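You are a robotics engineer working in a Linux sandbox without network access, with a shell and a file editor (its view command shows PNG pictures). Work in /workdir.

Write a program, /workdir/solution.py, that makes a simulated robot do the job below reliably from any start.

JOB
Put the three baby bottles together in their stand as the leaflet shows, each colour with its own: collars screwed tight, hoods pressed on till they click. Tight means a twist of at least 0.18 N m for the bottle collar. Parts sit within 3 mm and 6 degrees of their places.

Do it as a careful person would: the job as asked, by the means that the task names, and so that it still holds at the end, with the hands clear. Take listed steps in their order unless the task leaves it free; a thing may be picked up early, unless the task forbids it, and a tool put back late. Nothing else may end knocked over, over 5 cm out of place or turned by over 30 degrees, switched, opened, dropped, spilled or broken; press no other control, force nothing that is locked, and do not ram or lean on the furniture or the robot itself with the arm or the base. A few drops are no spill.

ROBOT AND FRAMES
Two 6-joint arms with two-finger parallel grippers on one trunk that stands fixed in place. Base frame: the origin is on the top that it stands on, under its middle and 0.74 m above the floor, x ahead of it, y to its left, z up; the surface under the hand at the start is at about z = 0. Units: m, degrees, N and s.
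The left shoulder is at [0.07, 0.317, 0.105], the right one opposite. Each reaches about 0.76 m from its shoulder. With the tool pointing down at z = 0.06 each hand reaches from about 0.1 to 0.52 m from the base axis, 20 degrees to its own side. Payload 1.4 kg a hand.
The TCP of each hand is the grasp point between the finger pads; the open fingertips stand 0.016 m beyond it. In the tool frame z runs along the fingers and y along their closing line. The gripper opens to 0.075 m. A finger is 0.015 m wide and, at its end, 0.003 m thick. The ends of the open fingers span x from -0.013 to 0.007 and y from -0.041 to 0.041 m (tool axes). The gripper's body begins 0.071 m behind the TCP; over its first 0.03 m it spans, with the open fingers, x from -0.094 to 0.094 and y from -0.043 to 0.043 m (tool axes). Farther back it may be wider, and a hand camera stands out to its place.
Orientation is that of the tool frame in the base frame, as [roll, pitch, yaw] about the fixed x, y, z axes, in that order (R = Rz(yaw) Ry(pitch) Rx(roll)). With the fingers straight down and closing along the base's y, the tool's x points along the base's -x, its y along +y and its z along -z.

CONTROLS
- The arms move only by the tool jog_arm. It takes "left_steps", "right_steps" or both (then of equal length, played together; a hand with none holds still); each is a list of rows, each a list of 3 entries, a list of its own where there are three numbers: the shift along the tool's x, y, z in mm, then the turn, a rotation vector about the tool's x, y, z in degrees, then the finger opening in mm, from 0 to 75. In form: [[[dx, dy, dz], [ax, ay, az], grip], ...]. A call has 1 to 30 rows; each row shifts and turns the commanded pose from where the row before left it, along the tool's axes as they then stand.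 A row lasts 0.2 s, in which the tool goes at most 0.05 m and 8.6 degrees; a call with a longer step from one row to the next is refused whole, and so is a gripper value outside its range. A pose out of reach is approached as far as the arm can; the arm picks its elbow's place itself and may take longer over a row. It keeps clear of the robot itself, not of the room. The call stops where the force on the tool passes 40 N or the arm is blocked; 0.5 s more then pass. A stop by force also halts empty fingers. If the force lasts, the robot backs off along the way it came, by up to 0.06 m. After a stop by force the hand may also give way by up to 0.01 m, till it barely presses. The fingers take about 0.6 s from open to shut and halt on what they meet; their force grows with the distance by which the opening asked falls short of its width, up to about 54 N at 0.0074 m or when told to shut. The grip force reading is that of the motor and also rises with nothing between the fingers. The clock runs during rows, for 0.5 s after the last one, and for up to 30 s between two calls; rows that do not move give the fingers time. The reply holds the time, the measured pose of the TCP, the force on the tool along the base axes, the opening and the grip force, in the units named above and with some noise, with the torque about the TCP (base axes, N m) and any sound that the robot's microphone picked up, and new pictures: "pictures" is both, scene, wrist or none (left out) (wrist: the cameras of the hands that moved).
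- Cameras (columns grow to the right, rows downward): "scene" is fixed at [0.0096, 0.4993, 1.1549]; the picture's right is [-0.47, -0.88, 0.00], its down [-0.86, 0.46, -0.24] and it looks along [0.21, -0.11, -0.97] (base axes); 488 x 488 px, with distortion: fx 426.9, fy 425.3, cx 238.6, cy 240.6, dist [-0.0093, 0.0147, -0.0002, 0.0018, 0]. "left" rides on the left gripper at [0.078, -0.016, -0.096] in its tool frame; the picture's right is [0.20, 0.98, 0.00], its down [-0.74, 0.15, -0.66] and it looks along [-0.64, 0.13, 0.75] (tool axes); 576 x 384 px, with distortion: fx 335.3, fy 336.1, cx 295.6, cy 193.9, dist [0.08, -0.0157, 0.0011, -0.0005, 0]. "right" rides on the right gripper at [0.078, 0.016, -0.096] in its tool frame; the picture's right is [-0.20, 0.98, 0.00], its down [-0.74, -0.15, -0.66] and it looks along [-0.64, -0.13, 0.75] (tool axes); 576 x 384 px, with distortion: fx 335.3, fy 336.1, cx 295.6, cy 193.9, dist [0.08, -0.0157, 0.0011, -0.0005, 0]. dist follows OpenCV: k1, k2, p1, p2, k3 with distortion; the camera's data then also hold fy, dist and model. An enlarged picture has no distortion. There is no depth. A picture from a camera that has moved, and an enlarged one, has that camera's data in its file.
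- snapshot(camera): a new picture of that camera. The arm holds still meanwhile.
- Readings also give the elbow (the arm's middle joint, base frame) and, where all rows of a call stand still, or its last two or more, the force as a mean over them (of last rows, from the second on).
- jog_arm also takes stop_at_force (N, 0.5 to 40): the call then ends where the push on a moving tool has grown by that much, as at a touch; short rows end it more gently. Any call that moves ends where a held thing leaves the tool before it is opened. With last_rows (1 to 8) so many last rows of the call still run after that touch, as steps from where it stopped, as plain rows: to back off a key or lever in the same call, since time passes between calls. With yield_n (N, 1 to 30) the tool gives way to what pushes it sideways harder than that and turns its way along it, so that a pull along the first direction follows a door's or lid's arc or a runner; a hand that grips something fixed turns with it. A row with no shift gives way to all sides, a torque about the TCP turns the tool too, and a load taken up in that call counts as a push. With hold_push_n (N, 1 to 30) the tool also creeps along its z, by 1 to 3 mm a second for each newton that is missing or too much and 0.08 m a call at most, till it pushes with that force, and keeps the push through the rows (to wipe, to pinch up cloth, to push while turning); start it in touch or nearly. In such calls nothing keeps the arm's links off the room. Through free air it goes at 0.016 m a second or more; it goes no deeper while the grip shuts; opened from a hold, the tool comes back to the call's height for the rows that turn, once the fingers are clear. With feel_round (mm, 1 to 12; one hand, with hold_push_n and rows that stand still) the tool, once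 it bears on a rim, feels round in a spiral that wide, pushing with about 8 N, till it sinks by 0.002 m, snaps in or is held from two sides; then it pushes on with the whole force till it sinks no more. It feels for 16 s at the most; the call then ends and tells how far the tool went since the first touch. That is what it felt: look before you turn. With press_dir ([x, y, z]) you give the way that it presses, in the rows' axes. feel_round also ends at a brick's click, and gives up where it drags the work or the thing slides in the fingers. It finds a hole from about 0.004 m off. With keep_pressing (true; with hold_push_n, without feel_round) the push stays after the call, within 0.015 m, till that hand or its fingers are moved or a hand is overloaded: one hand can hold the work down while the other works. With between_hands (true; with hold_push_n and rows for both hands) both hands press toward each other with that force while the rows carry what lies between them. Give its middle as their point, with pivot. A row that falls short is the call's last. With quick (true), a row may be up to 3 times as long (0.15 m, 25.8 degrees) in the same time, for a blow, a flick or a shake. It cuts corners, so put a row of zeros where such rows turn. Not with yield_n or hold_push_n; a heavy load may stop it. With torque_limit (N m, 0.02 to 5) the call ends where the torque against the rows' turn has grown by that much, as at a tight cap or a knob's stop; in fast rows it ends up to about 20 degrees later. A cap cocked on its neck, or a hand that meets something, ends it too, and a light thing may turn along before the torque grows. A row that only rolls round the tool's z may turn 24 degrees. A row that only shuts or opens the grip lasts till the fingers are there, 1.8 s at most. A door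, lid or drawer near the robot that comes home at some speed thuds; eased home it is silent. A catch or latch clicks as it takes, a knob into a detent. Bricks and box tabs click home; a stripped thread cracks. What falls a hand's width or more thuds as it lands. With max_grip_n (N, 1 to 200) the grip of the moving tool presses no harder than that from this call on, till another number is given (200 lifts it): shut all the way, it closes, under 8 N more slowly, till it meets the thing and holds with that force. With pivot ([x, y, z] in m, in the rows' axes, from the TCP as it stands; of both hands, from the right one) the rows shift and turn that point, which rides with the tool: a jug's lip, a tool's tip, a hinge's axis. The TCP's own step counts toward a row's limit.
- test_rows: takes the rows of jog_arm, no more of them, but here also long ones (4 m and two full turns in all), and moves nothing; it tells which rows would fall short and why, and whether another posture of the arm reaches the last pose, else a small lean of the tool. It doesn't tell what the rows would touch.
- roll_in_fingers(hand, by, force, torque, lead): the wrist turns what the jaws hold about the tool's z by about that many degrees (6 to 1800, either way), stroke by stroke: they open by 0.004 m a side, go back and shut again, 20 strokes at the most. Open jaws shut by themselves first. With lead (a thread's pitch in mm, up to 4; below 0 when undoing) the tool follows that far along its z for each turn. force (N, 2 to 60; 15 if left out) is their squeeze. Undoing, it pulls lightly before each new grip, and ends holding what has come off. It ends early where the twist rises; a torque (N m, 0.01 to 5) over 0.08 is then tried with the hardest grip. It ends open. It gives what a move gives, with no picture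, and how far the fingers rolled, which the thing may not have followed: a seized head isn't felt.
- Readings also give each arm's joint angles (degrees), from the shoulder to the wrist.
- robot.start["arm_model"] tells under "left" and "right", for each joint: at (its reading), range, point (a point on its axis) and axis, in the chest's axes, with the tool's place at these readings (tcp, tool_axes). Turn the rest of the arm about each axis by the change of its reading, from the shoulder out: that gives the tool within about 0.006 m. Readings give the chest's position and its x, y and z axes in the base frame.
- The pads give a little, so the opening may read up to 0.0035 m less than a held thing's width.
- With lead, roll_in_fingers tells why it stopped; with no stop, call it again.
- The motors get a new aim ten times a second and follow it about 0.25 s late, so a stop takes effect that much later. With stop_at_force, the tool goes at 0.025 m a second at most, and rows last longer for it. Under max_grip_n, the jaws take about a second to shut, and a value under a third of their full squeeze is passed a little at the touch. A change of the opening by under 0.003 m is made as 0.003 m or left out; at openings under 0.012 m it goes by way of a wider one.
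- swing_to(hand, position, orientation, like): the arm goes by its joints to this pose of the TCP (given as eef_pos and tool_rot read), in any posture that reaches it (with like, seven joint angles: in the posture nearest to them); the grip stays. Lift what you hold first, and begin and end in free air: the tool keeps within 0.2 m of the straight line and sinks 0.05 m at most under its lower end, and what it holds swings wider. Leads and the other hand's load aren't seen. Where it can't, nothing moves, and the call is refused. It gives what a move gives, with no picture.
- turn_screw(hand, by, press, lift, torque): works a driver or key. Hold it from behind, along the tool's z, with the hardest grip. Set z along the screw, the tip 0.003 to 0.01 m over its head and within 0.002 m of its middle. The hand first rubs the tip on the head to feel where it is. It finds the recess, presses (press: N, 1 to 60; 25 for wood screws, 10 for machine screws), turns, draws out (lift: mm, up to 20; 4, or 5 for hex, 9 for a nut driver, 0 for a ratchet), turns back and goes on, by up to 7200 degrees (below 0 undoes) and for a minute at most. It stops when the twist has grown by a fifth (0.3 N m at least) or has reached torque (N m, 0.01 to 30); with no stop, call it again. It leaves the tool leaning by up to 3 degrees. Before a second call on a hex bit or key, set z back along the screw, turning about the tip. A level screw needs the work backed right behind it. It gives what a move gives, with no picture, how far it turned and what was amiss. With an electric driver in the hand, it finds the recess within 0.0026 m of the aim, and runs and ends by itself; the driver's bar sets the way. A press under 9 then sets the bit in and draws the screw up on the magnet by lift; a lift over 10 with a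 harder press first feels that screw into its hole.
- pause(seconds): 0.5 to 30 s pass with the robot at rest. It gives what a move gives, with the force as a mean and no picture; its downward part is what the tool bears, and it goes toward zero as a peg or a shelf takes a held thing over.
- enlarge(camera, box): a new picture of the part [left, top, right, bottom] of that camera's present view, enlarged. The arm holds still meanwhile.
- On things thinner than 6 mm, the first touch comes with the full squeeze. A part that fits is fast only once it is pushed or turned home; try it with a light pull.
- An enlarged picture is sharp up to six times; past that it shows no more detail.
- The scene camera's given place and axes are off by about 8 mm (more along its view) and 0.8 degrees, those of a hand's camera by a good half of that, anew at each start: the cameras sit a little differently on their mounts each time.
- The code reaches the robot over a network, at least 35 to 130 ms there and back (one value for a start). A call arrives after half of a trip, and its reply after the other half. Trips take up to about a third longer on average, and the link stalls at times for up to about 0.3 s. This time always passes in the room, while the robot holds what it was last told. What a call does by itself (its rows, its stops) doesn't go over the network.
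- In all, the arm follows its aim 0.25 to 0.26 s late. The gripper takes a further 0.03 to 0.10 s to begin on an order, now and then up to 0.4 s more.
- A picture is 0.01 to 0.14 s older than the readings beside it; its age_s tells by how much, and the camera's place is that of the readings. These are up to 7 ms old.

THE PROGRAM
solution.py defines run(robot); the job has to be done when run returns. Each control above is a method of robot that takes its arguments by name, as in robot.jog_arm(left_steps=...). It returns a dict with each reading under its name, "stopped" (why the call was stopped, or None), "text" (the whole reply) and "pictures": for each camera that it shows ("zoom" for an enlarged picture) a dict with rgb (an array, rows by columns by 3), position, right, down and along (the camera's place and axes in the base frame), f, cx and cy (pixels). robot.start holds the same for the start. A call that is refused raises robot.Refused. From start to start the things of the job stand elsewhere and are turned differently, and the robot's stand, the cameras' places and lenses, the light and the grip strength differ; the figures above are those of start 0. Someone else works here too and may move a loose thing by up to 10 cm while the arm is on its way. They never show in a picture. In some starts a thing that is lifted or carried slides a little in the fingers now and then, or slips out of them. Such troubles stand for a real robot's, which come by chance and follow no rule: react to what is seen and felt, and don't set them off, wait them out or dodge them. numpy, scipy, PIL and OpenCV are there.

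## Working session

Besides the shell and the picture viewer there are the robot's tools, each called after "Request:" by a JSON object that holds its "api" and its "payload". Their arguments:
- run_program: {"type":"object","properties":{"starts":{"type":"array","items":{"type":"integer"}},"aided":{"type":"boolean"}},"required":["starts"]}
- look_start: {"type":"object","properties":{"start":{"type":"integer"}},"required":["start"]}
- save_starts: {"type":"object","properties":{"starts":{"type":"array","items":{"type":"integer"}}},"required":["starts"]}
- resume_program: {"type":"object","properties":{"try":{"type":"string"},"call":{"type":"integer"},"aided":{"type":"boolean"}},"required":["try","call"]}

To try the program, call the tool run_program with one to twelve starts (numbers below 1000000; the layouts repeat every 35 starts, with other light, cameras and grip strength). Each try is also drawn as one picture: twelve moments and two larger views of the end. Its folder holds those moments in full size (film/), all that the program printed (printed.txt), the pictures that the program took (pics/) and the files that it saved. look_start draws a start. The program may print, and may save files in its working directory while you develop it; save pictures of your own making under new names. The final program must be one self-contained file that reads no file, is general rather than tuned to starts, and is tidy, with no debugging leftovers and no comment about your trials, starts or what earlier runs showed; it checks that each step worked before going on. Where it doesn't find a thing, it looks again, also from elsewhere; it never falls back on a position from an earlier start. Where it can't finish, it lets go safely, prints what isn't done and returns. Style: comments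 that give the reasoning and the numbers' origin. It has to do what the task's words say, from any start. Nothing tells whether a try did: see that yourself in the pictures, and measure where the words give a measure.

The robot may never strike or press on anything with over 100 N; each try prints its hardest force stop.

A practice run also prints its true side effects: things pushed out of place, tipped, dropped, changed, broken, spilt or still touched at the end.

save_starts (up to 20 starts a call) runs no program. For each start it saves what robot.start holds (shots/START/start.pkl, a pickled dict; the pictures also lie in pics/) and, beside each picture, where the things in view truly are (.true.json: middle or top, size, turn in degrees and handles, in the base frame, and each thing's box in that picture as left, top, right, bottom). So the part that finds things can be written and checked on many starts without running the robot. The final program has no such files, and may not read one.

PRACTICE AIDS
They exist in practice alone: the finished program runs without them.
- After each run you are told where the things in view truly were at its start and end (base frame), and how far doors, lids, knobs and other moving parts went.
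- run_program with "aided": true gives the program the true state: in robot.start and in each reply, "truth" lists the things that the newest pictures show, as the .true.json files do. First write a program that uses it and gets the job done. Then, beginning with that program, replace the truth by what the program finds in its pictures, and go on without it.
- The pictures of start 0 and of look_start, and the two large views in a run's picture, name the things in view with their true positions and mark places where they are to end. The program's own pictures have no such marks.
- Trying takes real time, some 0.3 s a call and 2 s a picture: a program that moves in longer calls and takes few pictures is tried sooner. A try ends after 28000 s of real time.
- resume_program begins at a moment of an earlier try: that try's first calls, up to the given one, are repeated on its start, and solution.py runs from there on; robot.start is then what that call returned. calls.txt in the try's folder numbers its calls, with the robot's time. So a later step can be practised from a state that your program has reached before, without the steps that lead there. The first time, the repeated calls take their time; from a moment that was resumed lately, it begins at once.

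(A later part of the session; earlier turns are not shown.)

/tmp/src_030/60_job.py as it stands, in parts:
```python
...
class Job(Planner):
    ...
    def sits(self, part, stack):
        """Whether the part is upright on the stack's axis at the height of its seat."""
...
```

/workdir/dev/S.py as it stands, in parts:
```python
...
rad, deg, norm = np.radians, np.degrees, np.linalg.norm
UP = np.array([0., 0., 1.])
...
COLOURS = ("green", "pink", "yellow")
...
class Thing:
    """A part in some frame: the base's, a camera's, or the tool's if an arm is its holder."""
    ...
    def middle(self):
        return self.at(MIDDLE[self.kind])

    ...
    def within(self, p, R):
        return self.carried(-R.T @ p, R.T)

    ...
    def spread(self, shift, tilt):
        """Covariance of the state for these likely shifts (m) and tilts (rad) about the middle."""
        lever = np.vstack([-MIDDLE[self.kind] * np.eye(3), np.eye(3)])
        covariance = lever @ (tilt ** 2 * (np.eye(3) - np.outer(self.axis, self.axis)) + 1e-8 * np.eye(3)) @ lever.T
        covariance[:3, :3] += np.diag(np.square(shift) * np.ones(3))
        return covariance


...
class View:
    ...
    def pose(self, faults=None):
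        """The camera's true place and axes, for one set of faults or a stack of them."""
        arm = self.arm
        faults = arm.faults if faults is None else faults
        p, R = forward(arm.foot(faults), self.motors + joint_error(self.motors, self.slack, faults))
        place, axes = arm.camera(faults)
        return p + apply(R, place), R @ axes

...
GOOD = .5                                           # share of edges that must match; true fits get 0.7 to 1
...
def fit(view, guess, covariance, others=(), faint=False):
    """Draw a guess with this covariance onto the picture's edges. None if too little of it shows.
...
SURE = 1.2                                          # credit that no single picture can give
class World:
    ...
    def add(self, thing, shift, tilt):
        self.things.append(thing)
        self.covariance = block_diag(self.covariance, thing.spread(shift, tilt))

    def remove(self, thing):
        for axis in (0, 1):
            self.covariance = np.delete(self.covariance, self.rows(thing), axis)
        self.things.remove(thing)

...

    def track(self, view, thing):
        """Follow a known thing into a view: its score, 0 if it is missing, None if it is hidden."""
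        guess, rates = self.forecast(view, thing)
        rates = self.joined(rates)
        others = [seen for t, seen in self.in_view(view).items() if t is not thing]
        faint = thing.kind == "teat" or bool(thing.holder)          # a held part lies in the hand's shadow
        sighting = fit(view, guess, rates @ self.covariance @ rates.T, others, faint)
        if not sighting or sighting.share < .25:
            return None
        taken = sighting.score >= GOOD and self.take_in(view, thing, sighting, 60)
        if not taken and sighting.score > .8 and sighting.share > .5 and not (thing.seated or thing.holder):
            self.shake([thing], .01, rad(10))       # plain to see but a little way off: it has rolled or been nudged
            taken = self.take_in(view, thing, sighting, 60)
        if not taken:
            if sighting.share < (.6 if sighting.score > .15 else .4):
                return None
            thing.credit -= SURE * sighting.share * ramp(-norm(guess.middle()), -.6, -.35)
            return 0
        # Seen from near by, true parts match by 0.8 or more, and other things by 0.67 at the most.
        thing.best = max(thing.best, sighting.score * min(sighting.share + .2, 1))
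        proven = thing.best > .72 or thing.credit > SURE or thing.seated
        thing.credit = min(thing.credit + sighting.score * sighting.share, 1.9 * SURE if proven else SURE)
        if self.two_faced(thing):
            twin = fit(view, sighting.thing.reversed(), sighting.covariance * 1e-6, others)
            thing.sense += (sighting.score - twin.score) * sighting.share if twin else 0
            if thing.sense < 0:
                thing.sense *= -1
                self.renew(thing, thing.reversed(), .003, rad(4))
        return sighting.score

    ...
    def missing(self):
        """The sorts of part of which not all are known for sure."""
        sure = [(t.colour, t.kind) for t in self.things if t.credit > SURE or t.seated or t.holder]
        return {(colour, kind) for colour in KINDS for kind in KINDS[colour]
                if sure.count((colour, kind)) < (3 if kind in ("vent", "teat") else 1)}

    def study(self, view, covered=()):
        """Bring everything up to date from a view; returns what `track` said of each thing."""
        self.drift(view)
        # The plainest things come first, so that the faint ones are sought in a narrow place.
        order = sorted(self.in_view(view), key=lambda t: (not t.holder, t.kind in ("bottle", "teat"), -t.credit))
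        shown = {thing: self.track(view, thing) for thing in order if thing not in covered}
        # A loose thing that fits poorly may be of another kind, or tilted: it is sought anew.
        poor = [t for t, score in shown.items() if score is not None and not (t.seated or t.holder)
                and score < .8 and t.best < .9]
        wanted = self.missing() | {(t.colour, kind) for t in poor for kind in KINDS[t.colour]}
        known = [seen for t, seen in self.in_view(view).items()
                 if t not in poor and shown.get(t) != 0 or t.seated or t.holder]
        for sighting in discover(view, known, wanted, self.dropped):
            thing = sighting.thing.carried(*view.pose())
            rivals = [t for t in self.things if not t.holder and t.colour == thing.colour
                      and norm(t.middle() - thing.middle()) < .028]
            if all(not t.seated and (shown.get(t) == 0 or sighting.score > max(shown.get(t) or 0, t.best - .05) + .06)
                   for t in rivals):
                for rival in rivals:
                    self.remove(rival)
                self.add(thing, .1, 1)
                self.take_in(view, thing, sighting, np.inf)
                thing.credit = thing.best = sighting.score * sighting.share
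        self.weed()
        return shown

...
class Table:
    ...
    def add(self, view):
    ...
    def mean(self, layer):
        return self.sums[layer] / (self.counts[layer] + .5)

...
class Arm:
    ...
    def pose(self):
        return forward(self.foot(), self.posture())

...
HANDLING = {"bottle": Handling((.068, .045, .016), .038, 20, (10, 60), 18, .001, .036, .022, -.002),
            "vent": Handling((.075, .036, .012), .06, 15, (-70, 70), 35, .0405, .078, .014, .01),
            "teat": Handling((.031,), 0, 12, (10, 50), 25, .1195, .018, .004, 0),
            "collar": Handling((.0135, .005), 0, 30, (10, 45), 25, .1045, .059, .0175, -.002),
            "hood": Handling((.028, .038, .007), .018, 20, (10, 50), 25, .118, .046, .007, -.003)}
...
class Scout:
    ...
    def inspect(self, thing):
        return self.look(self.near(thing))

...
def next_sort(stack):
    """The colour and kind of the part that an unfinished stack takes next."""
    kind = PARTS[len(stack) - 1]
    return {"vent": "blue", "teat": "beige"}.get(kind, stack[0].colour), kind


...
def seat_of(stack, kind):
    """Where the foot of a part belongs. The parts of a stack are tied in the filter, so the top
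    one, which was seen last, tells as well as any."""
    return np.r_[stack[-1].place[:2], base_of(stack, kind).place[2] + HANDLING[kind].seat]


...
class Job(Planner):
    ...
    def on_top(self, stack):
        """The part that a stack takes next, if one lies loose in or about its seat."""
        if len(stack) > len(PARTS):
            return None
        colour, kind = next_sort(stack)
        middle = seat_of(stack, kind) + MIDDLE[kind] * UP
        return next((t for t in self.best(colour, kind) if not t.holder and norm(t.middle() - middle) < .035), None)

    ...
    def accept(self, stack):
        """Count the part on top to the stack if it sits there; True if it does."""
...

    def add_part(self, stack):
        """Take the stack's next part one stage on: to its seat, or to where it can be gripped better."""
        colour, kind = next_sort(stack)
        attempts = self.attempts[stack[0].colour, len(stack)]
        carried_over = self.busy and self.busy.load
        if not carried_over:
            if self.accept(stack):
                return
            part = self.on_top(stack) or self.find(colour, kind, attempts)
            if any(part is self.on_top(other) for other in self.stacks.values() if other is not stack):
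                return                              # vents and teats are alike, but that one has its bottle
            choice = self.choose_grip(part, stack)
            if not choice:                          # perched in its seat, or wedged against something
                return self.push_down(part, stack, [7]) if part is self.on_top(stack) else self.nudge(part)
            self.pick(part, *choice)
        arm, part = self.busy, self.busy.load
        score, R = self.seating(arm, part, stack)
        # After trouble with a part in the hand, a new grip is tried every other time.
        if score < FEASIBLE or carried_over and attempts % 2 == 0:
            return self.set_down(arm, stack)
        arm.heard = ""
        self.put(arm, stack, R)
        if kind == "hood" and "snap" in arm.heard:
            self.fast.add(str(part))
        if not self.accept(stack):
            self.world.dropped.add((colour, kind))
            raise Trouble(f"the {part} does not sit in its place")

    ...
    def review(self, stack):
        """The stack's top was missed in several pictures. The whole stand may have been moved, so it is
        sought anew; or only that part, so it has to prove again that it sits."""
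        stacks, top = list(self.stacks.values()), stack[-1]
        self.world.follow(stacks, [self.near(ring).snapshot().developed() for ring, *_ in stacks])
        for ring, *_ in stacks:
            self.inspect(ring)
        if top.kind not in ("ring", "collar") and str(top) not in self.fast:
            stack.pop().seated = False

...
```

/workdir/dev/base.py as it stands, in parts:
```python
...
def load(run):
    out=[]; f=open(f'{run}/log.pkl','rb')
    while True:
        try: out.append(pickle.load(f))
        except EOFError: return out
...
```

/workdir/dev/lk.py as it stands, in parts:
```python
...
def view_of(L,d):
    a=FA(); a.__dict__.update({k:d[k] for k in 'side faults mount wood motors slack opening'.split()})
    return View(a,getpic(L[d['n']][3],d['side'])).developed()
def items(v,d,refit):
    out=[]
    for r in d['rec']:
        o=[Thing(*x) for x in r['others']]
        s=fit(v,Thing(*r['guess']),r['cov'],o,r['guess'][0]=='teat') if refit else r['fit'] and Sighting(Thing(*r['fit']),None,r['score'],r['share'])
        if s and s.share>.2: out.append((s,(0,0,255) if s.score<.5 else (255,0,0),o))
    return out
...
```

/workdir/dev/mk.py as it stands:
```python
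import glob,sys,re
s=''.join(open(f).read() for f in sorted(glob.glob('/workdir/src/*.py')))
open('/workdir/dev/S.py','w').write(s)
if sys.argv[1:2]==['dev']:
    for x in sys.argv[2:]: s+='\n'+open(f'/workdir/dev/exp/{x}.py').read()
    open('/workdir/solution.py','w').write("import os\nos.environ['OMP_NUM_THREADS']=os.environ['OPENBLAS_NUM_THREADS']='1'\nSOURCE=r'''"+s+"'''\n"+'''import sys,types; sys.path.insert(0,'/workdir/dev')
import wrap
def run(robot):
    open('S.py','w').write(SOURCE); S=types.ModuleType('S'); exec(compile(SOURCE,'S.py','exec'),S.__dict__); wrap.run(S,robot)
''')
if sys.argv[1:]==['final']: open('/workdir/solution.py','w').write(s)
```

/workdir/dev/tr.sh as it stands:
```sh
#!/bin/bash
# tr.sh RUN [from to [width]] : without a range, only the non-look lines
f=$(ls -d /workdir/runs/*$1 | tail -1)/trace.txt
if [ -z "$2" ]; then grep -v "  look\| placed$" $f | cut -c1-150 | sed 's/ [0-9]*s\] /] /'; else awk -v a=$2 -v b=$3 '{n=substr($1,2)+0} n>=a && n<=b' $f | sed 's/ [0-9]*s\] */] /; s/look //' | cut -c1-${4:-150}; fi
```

```bash
cd /workdir; echo 55; dev/tr.sh 050_start55 285 340 170; echo 61; dev/tr.sh 050_start61 236 300 170; echo 64;  dev/tr.sh 050_start64 212 245 170
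```

```text
55
[286] l  watch<line_up bt*82/8 e(1.2,0.7,0.1) t1/2 bv88/3
[288] l  watch<line_up bt*77/8 e(0.5,0.7,0.7) t1/2 bv62/4 e(-0.5,0.4,-1.0) t1/0 bv92/3
[290] l  watch<line_up bt*81/8 e(0.1,-0.4,0.8) t1/2 bv94/3
[291] let_go off [ 3.85 -0.61  1.97] F [-1.1 -0.8  1.9] 
[293] DENY teat 
[293] trouble: the beige teat does not sit in its place
[296] l  inspect<find yr87/5 bv94/4 bt90/10 yb82/10 bt84/3 e(0.8,0.4,0.3) t2/0
[296] grip beige teat [0.23 0.43 0.02] axis [0.01 0.   1.  ] left lean 20 h 31 q [ 40. -11. 132.  54.  19.  75.] 0.2s
[298] l  check<pick yr76/4 gr75/4 pr83/3 bt92/7 e(-2.0,-0.6,1.2) t1/0 pb74/4 yb75/3
[301] l  check<pick gr98/3 pr82/4 bt83/10 e(-2.0,-0.5,1.1) t1/0
[305] l  watch<pick bt*82/7 e(-1.2,0.8,2.5) t1/0 yr89/5 gr78/4 pr83/3 bv72/3 e(-1.3,0.7,-1.3) t1/0 gb83/7 pb77/6 yb93/5
[305] put beige teat lean 21 open 0.0102 q [-25.  13.  82.  64.  -1.  -2.]
[307] l  watch<line_up bt*85/7 e(0.5,0.6,-0.5) t1/3 bv92/7 e(-1.1,0.4,-1.4) t1/0
[309] l  watch<line_up bt*85/7 e(-0.2,0.6,0.7) t0/2 bv84/4 e(-1.1,0.3,-1.4) t1/0 bt78/4
[311] l  watch<line_up bt*86/7 e(-0.8,0.5,0.1) t0/1 bv87/3 e(-1.1,0.3,-1.5) t1/0 pb64/4 bt78/3
[312] let_go off [ 0.79 -0.55  0.98] F [ 0.8 -1.6  4.4] 
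[315] l  sitting<accept bt89/8 e(-0.8,0.9,0.2) t1/0
[315] sits True [-1.34 -0.61  1.15] tilt 0.9
[315] beige teat placed
[317] l  inspect<find yr40/3? gr73/6 pr66/4 bv13/3? bv62/4 gb32/9! yb57/10 bt76/10 bt88/10 e(-0.0,0.7,-0.7) t1/0 +beige teat[0.37 0.23 0.12] -beige teat
[319] l  inspect<find yr73/6 gr72/6 bv36/3? bv91/6 yb55/10 gb49/10! bt83/6
[320] l  sitting<accept yr70/6 gr73/6 bv90/6 yb56/10 bt79/6 e(1.6,1.7,-34.9) t173/0 bt66/3 gb47/10!
[322] l  inspect<sitting yr80/6 gr82/6 bv94/4 pb64/7 yb64/9 bt81/10 bt67/7 e(2.0,1.6,-33.9) t171/0 gb73/10
[324] l  inspect<sitting gh77/5 gr67/5 bv35/4? bv100/3 pb48/7! bt68/4 bt72/8 e(2.3,1.8,-34.6) t172/0 gb35/10!
[324] sits False [  0.71   1.06 -16.92] tilt 172.3
[324] tap beige teat
[326] l  push_down pr76/4 bt92/4 bt67/7 pb78/9 gb36/8! +beige teat[0.37 0.23 0.14] -beige teat
[333] press F [-3.4 -0.9 19.4]  
[338] l  inspect<find bt65/10 +beige teat[0.07 0.47 0.01] -beige teat
[340] l  inspect<find bt64/10 +beige teat[0.07 0.47 0.01] -beige teat
61
[236] l  watch<line_up bv*100/8 e(2.4,-1.6,-2.1) t3/4 gr68/5 gc71/10 yc90/3 ph96/4 bv82/9 gb52/7
[238] l  watch<line_up bv*99/8 e(2.6,-2.4,-1.8) t2/2 gr69/5 gc74/10 ph96/3 bv82/10 gb52/7
[240] let_go off [ 0.23  1.11 10.23] F [ 0.  -0.3  0.6] 
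[242] DENY vent 
[242] trouble: the blue vent does not sit in its place
[243] back_out [ 0.26 -0.07  0.23]
[245] back_out [ 0.26 -0.07  0.28]
[248] l  inspect<find bv80/8
[248] grip blue vent [0.2  0.32 0.02] axis [0.12 0.97 0.19] left lean 50 h 75 q [ 46.   5. 135.  63.  17. -34.] 0.3s
[250] l  check<pick bv87/10 e(-1.2,-1.5,1.9) t79/78
[253] l  check<pick bv84/9 e(-1.1,-1.5,2.0) t79/78
[257] l  watch<pick bv*95/8 e(-0.7,-0.8,1.6) t77/78
[257] put blue vent lean 48 open 0.0352 q [-37.   0. 115.  17.   2.   1.]
[259] l  watch<line_up bv*88/8 e(1.8,-1.4,-1.0) t1/0 pc70/9
[261] l  watch<line_up bv*88/8 e(1.9,-1.3,-1.2) t2/0 pc67/10
[263] l  watch<line_up bv*78/4 e(1.5,-1.9,-1.0) t1/2 pc70/7 yb85/5 e(0.1,-0.6,-1.4) t2/0
[265] l  watch<line_up bv*78/4 e(1.5,-1.3,-1.1) t2/2 pc67/7 yb85/5 e(0.1,-0.6,-1.3) t1/0
[267] l  watch<line_up bv*82/4 e(1.6,-1.9,-1.1) t2/1 pc69/7 yb84/6 e(0.1,-0.6,-1.3) t1/0
[270] l  watch<line_up bv*78/3 e(1.9,-1.8,-1.0) t1/1 pc69/6 yb86/6 e(0.1,-0.7,-1.3) t1/0
[271] let_go off [ 2.47 -0.82 12.3 ] F [-0.5  0.8 -0.2] 
[274] l  sitting<accept pc66/7
[276] l  inspect<sitting gr74/6 pr73/6 yr76/6 bv84/7 bv89/7 e(1.4,-1.3,-1.3) t1/0 bt95/3 bt94/5 bt79/6 pb55/10 yb54/10 e(0.0,-0.1,-1.4) t2/0 gb48/10!
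[276] sits True [0.13 0.67 0.09] tilt 0.7
[276] blue vent placed
[276] review green bottle  [ 0.33 -0.01  0.01]
[285] r  inspect<review gr87/7 yr74/6 bv96/4 e(0.4,-1.6,-1.5) t1/0 bt97/10 bt93/10 gb83/10 yb75/5 e(-0.5,-0.8,-1.4) t1/0
[287] r  inspect<review pr90/6 bv80/7 bv90/4 bt93/10 bt97/5 gb53/3 pb84/10
[289] r  inspect<review gr78/6 pr80/6 yr84/6 bv84/7 bv95/5 e(0.4,-1.8,-1.7) t1/0 bt97/6 bt95/10 bt90/6 gb69/8 pb69/10 yb74/10 e(-0.5,-0.9,-1.4) t1/0
[289] review green ring done [ 0.33 -0.01  0.01]
[290] r  sitting<accept gr78/6 pr80/6 yr84/6 bv84/7 bv96/5 bt97/6 bt93/10 bt91/6 gb69/8 e(-0.4,-1.6,-0.7) t1/0 pb71/10 yb75/10 e(-0.6,-0.9,-1.4) t1/0
[290] sits True [ 0.41  0.75 -0.73] tilt 0.8
[290] green bottle placed
[292] r  inspect<find pr88/6 bv92/10 bv91/7 bv97/4 gb76/9 e(-0.3,-1.5,-0.6) t1/0 pb66/10 yb77/5 e(-0.5,-0.7,-1.4) t2/0
[293] r  sitting<accept pr88/6 bv93/10 bv92/7 e(1.2,-1.5,-0.4) t1/0 bv97/4 gb76/9 pb65/10 yb77/5 e(-0.5,-0.6,-1.5) t2/0
[293] sits True [-0.05 -0.55 -0.55] tilt 0.7
[293] blue vent placed
[297] l  inspect<find gr87/6 pr83/5 gc76/7 yc77/10 gh92/3 ph88/10 yh88/10 pc76/10 bv86/8 bv95/3 e(0.7,-1.2,-0.3) t0/0 bv90/4 gb73/10 pb68/10
[297] grip blue vent [0.24 0.06 0.02] axis [-0.69 -0.7   0.21] left lean 50 h 75 q [-76.  27. 105.  64. -24.  56.] 0.3s
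[299] l  check<pick gr78/6 yr82/3 bv81/10 e(-0.3,-1.0,0.5) t78/78 gb70/9 e(-0.3,-1.4,-0.7) t1/0 pb68/4
64
[212] let_go off [ 1.02 -1.27 12.55] F [-0.1 -0.3  1.2] 
[215] l  sitting<accept pc97/3 gh94/10 ph87/10 yh92/5 bv87/4 yb86/6
[217] l  inspect<sitting pc91/10 pr78/6 gh90/8 gc87/3 bv95/5 bv85/7 e(-0.1,-0.2,-0.2) t0/0 pb52/10 e(-0.4,0.6,0.9) t1/0 yb54/4 gb72/7
[217] sits True [-0.14 -0.69 -1.02] tilt 0.0
[217] blue vent placed
[219] l  inspect<find bv76/10 bt87/10
[219] grip blue vent [0.17 0.34 0.02] axis [-0.69  0.69  0.21] left lean -70 h 75 q [ 21. -20. 144.  61.  11.  64.] 0.3s
[222] l  check<pick yr100/4 bv96/10 e(-1.5,-0.8,3.2) t78/78 bt73/4
[224] trouble: the left arm was out of reach
[225] back_out [0.16 0.35 0.04]
[226] back_out [0.16 0.36 0.09]
[228] l  inspect<find bv91/10 e(-1.5,-0.8,3.3) t78/78 bt74/10 bt75/10
[228] grip blue vent [0.17 0.34 0.02] axis [-0.69  0.69  0.21] left lean 65 h 75 q [ 57. -10. 144.  67.  10. -83.] 0.3s
[231] l  check<pick bv76/8 e(-1.5,-0.8,3.3) t78/78 bt86/7
[234] trouble: the left arm was out of reach
[235] back_out [0.16 0.35 0.04]
[236] back_out [0.17 0.36 0.08]
[238] l  inspect<find bv88/10 e(-1.5,-0.8,3.4) t78/78 bt91/6
[238] grip blue vent [0.17 0.34 0.02] axis [-0.69  0.69  0.21] left lean -50 h 75 q [ 44. -12. 142.  67.  29.  85.] 0.3s
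[240] l  check<pick pr82/6 yr80/4 bv95/10 e(-1.4,-0.8,3.3) t78/78 bt85/3 pb92/8 yb68/4 e(-0.5,0.0,-1.3) t1/0
[243] l  check<pick pr92/4 yr80/3 bv87/10 e(-1.3,-0.8,3.1) t78/78 pb87/4 yb75/4 e(-0.4,-0.0,-1.4) t1/0
```

```bash
cd /workdir; python3 dev/lk.py 050_start55 317 324 326 -n 1 -z 2 -c 100,0,576,330; cp v/a.png v/b.png; python3 dev/lk.py 050_start61 276 -z 2 -p; cat > dev/seated.py <<'E'
import sys,glob,pickle,numpy as np
from collections import Counter,defaultdict
def looks(run):
    out=[]; f=open(run+'/looks.pkl','rb')
    while True:
        try: out.append(pickle.load(f))
        except Exception: return out
Sx=defaultdict(list); neg=[]; runs=0
for r in sys.argv[1:]:
  for run in sorted(glob.glob(f'/workdir/runs/{r}_*')):
    try: K=looks(run)
    except Exception: continue
    runs+=1; seen=set()
    for d in K:
        for x in d['rec']:
            if x.get('seated') and x['score'] is not None and x['share']>.4: Sx[x['guess'][0]].append((x['score'],x['share'],x['res']==0))
        st=[t for t in d['things'] if t[2]]
        for t in st:
            top=not any(u is not t and np.linalg.norm((u[0][2]-t[0][2])[:2])<.02 and u[0][2][2]>t[0][2][2]+(.0 if t[0][0]!='teat' else -.03) and (u[0][0]!='teat' or t[0][0] not in('collar','hood')) for u in st)
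            if t[3]<.1 and top and (t[0][0],t[0][1]) not in seen: seen.add((t[0][0],t[0][1])); neg.append((run[-13:],d['n'],t[0][0],t[0][1],round(t[3],2)))
for k,v in Sx.items():
    v=np.array(v); print(k,len(v),'miss',int(v[:,2].sum()),'hist of score',np.histogram(v[:,0],[0,.1,.2,.25,.3,.35,.4,.45,.5,.6,.7,1.01])[0])
print(runs,'runs; tops with credit<.1:',len(neg)); print(*neg,sep='\n')
E
python3 dev/seated.py 028 029 030 034 040 041
```

```text
ring 7801 miss 151 hist of score [   4   11    5   18   61   49   17   31  201  627 6777]
bottle 9680 miss 359 hist of score [   7    3    9   27   71  122  173  172  922 1904 6270]
vent 779 miss 1 hist of score [  0   0   0   0   1   0   0   0   1  15 762]
teat 1842 miss 0 hist of score [   0    0    0    0    0    0    0    0    0   10 1832]
collar 4508 miss 107 hist of score [   1    8   37    9    9    7   20   15   89  361 3952]
hood 1248 miss 3 hist of score [   0    0    0    0    0    1    1    2   18  102 1124]
66 runs; tops with credit<.1: 14
('s/028_start19', 249, 'bottle', 'yellow', np.float64(-0.12))
('s/028_start19', 251, 'bottle', 'pink', np.float64(-0.55))
('s/028_start27', 212, 'bottle', 'pink', np.float64(-0.12))
('s/028_start27', 213, 'bottle', 'yellow', np.float64(-0.96))
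('s/029_start29', 613, 'collar', 'yellow', np.float64(-0.7))
('s/029_start33', 249, 'bottle', 'green', np.float64(-0.28))
('/030_start143', 257, 'bottle', 'yellow', np.float64(-0.11))
('/030_start150', 54, 'ring', 'yellow', np.float64(-0.03))
('s/034_start29', 690, 'collar', 'yellow', np.float64(-0.1))
('s/040_start26', 205, 'bottle', 'pink', np.float64(-0.81))
('s/040_start29', 601, 'collar', 'yellow', np.float64(-0.69))
('ns/040_start4', 377, 'ring', 'pink', np.float64(-0.52))
('s/041_start10', 201, 'bottle', 'yellow', np.float64(-0.32))
('s/041_start14', 1637, 'collar', 'green', np.float64(-0.84))
```

View /workdir/v/b.png

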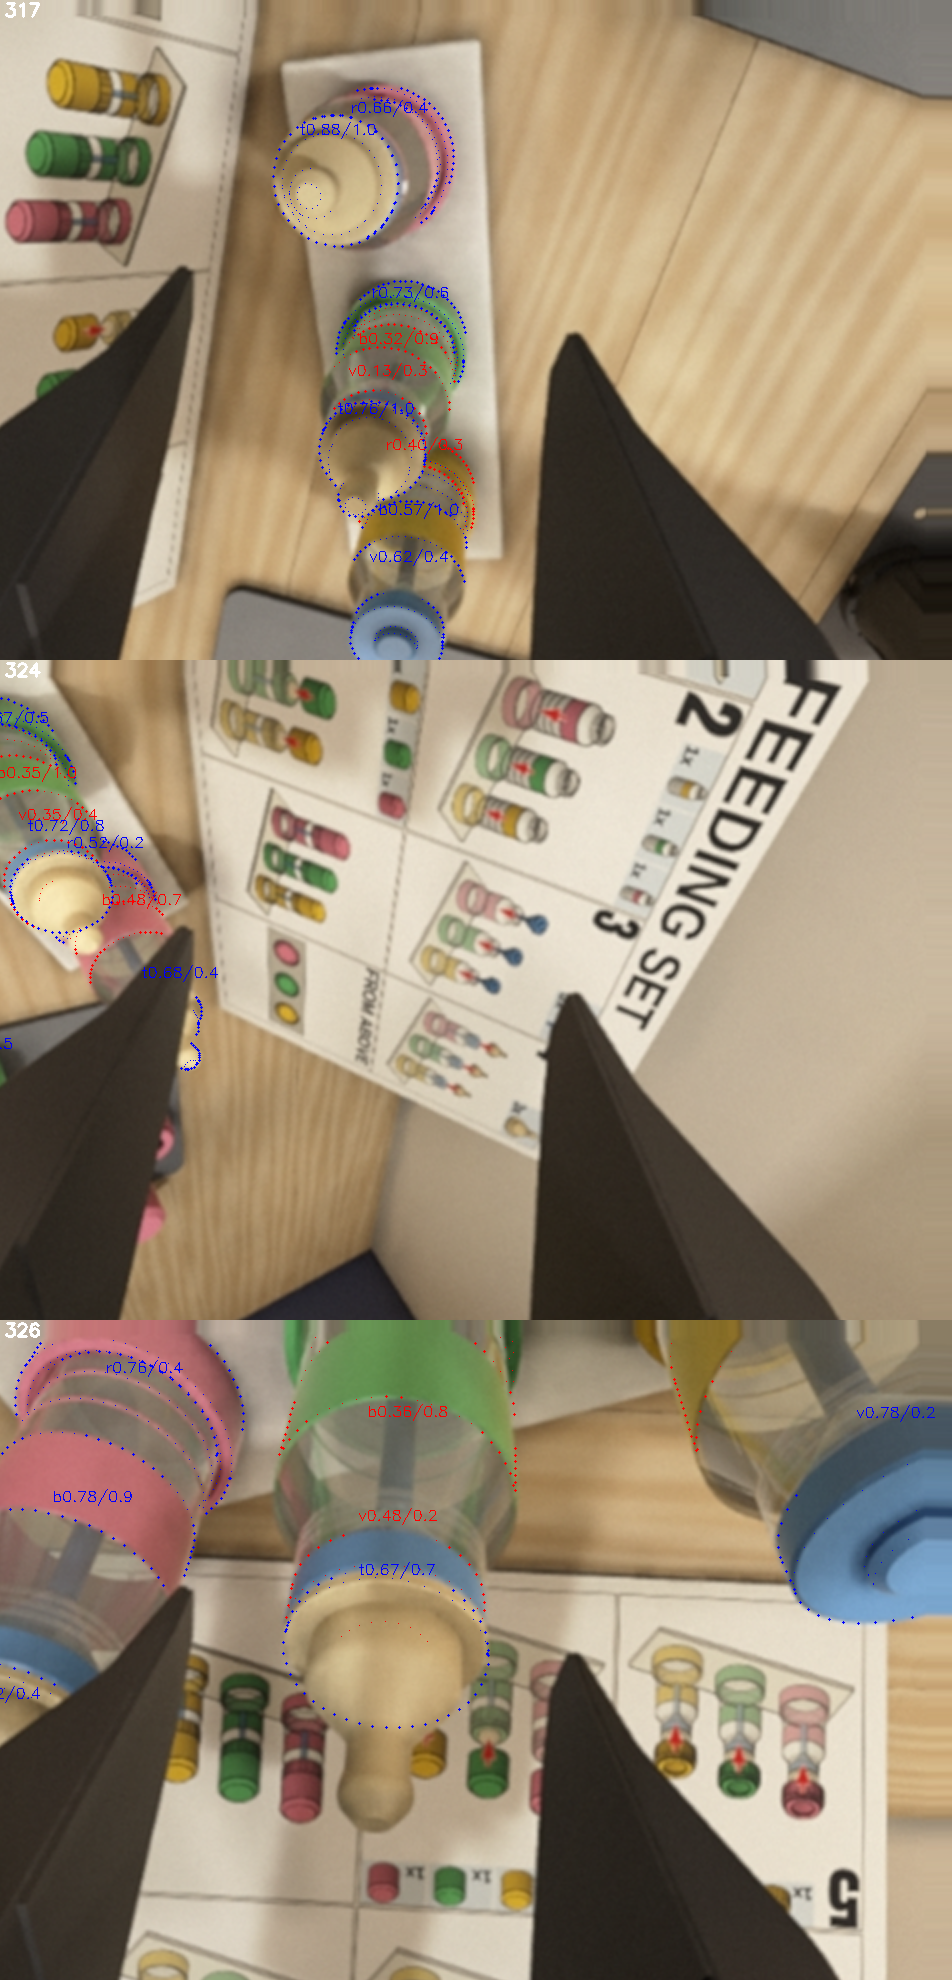

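```bash
cd /workdir; cat > /tmp/e4.py <<'E'
import sys; sys.path.insert(0,'dev'); from ed import *
sub('30','''    def track(self, view, thing):
''','''    def in_stand(self, thing):
        """Whether it stands upright on a stack's axis."""
        return not thing.holder and thing.axis[2] > .95 and any(
            t.seated and norm((t.place - thing.place)[:2]) < .01 for t in self.things)

    def track(self, view, thing):
''')
sub('30','''            if sighting.share < (.6 if sighting.score > .15 else .4):
                return None
''','''            # From above, a bottle's band and its ring run together and match by as little as a quarter.
            merged = thing.kind in ("ring", "bottle") and .25 < sighting.score < GOOD and self.in_stand(thing)
            if merged or sighting.share < (.6 if sighting.score > .15 else .4):
                return None
''')
sub('30','''        # A loose thing that fits poorly may be of another kind, or tilted: it is sought anew.
        poor = [t for t, score in shown.items() if score is not None and not (t.seated or t.holder)
                and score < .8 and t.best < .9]
''','''        # A thing lying about that fits poorly may be of another kind, or tilted: it is sought anew.
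        poor = [t for t, score in shown.items() if score is not None and not (t.seated or t.holder)
                and score < .8 and t.best < .9 and not (score and self.in_stand(t))]
''')
sub('60','''        """The stack's top was missed in several pictures. The whole stand may have been moved, so it is
        sought anew; or only that part, so it has to prove again that it sits."""
''','''        """The stack's top was missed in several pictures. The whole stand may have been moved, so it is
        sought anew. If that part still does not show, it has to be fitted again."""
''')
sub('60','''        for ring, *_ in stacks:
            self.inspect(ring)
        if top.kind not in ("ring", "collar") and str(top) not in self.fast:
''','''        scores = [self.inspect(other[-1]).get(top) for other in stacks]
        if not any(scores) and top.kind not in ("ring", "collar") and str(top) not in self.fast:
''')
sub('60','''    def add_part(self, stack):
''','''    def suppose(self, stack):
        """A vent or teat that was lost sight of may be in its seat, where it is hard to make out from
        scratch. So one is imagined there, and kept if the pictures prove it."""
        colour, kind = next_sort(stack)
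        part = Thing(kind, colour, seat_of(stack, kind), UP)
        part.credit = .5
        self.world.add(part, .002, rad(3))
        with suppress(Trouble):
            for _ in range(3):
                if part in self.world.things and part.credit <= SURE:
                    self.inspect(part)
        if part in self.world.things and part.credit <= SURE:
            self.world.remove(part)

    def add_part(self, stack):
''')
sub('60','''        if not carried_over:
            if self.accept(stack):
''','''        if not carried_over:
            if attempts and colour not in COLOURS and (colour, kind) in self.world.missing() and not self.on_top(stack):
                self.suppose(stack)
            if self.accept(stack):
''')
E
python3 /tmp/e4.py; python3 dev/mk.py; awk 'length>120{print FILENAME": "FNR}' src/*.py
cat > dev/phantom.py <<'E'
"phantom vent/teat in empty seats, and real ones, on logged looks from lookouts"
import sys,time; sys.path.insert(0,'/workdir/dev')
from lk import *
import S
from collections import defaultdict
out=defaultdict(list)
for run in sorted(sum([glob.glob(f'/workdir/runs/{r}_*') for r in sys.argv[1:]],[])):
    L=load(run); K=looks(run); cnt=0
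    for n,d in K.items():
        if d['where'][0] not in('inspect','find') : continue
        th=[(Thing(*t[0]),t[2]) for t in d['things'] if not t[1]]
        tr=L[n][3].get('truth') or []
        bs=[t for t,s in th if s and t.kind=='bottle']
        v=None
        for b in bs:
            on=[t.kind for t,s in th if norm((t.place-b.place)[:2])<.02 and t.place[2]>.03]
            for kind,colour,state in (('vent','blue',sorted(on)),('teat','beige',sorted(on))):
                real={'vent':['vent'],'teat':['teat','vent']}[kind]; none={'vent':[],'teat':['vent']}[kind]
                if state not in(real,none): continue
                if not any(x.get('seated') and x['guess'][:2]==('bottle',b.colour) and x['res'] for x in d['rec']): continue
                v=v or view_of(L,d); pose=v.pose()
                g=Thing(kind,colour,np.r_[b.place[:2],b.place[2]+S.HANDLING[kind].seat],UP).within(*pose)
                if g.middle()[2]<.05 or norm(g.middle())>.35: continue
                o=[t.within(*pose) for t,s in th if not(t.kind==kind and norm((t.place-b.place)[:2])<.02)]; o=[x for x in o if x.middle()[2]>.03]
                s=fit(v,g,g.spread(.0025,rad(3)),o,kind=='teat')
                if s and s.share>.25: out[kind,state==real].append((s.score*min(s.share+.2,1)*(s.score>=.5),s.score,s.share,run[-7:],n))
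    del L
for k,x in sorted(out.items()):
    a=np.array([y[0] for y in x]); print(k,len(a),'proof>.72:',(a>.72).mean().round(2),'pcts',np.percentile(a,[10,50,90,99,100]).round(2),'low-score share',np.mean([y[1]<.5 for y in x]).round(2))
    if not k[1]: print('   ',[(round(y[0],2),y[3],y[4]) for y in sorted(x,reverse=True)[:6]])
E
timeout 560 python3 dev/phantom.py 050 049; sed -n 726,731p runs/050_start63/calls.txt | cut -c1-260
```

```text
('teat', False) 117 proof>.72: 0.0 pcts [0.   0.   0.59 0.64 0.67] low-score share 0.54
    [(np.float64(0.67), 'start65', 238), (np.float64(0.65), 'start65', 483), (np.float64(0.64), 'start63', 307), (np.float64(0.62), 'start66', 476), (np.float64(0.61), 'start54', 248), (np.float64(0.61), 'start66', 494)]
('teat', True) 48 proof>.72: 0.85 pcts [0.59 0.84 0.92 0.96 0.96] low-score share 0.0
('vent', False) 44 proof>.72: 0.02 pcts [0.   0.   0.36 0.74 0.76] low-score share 0.89
    [(np.float64(0.76), 'start63', 461), (np.float64(0.71), 'start63', 521), (np.float64(0.56), 'start63', 523), (np.float64(0.56), 'start63', 546), (np.float64(0.51), 'start63', 304), (np.float64(0.0), 'start61', 289)]
('vent', True) 100 proof>.72: 0.46 pcts [0.49 0.7  0.82 0.87 0.89] low-score share 0.0
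726 1301.5 s snapshot
727 1306.3 s jog_arm
728 1306.4 s snapshot
729 1307.3 s jog_arm
730 1308.5 s jog_arm
731 1312.8 s jog_arm
```

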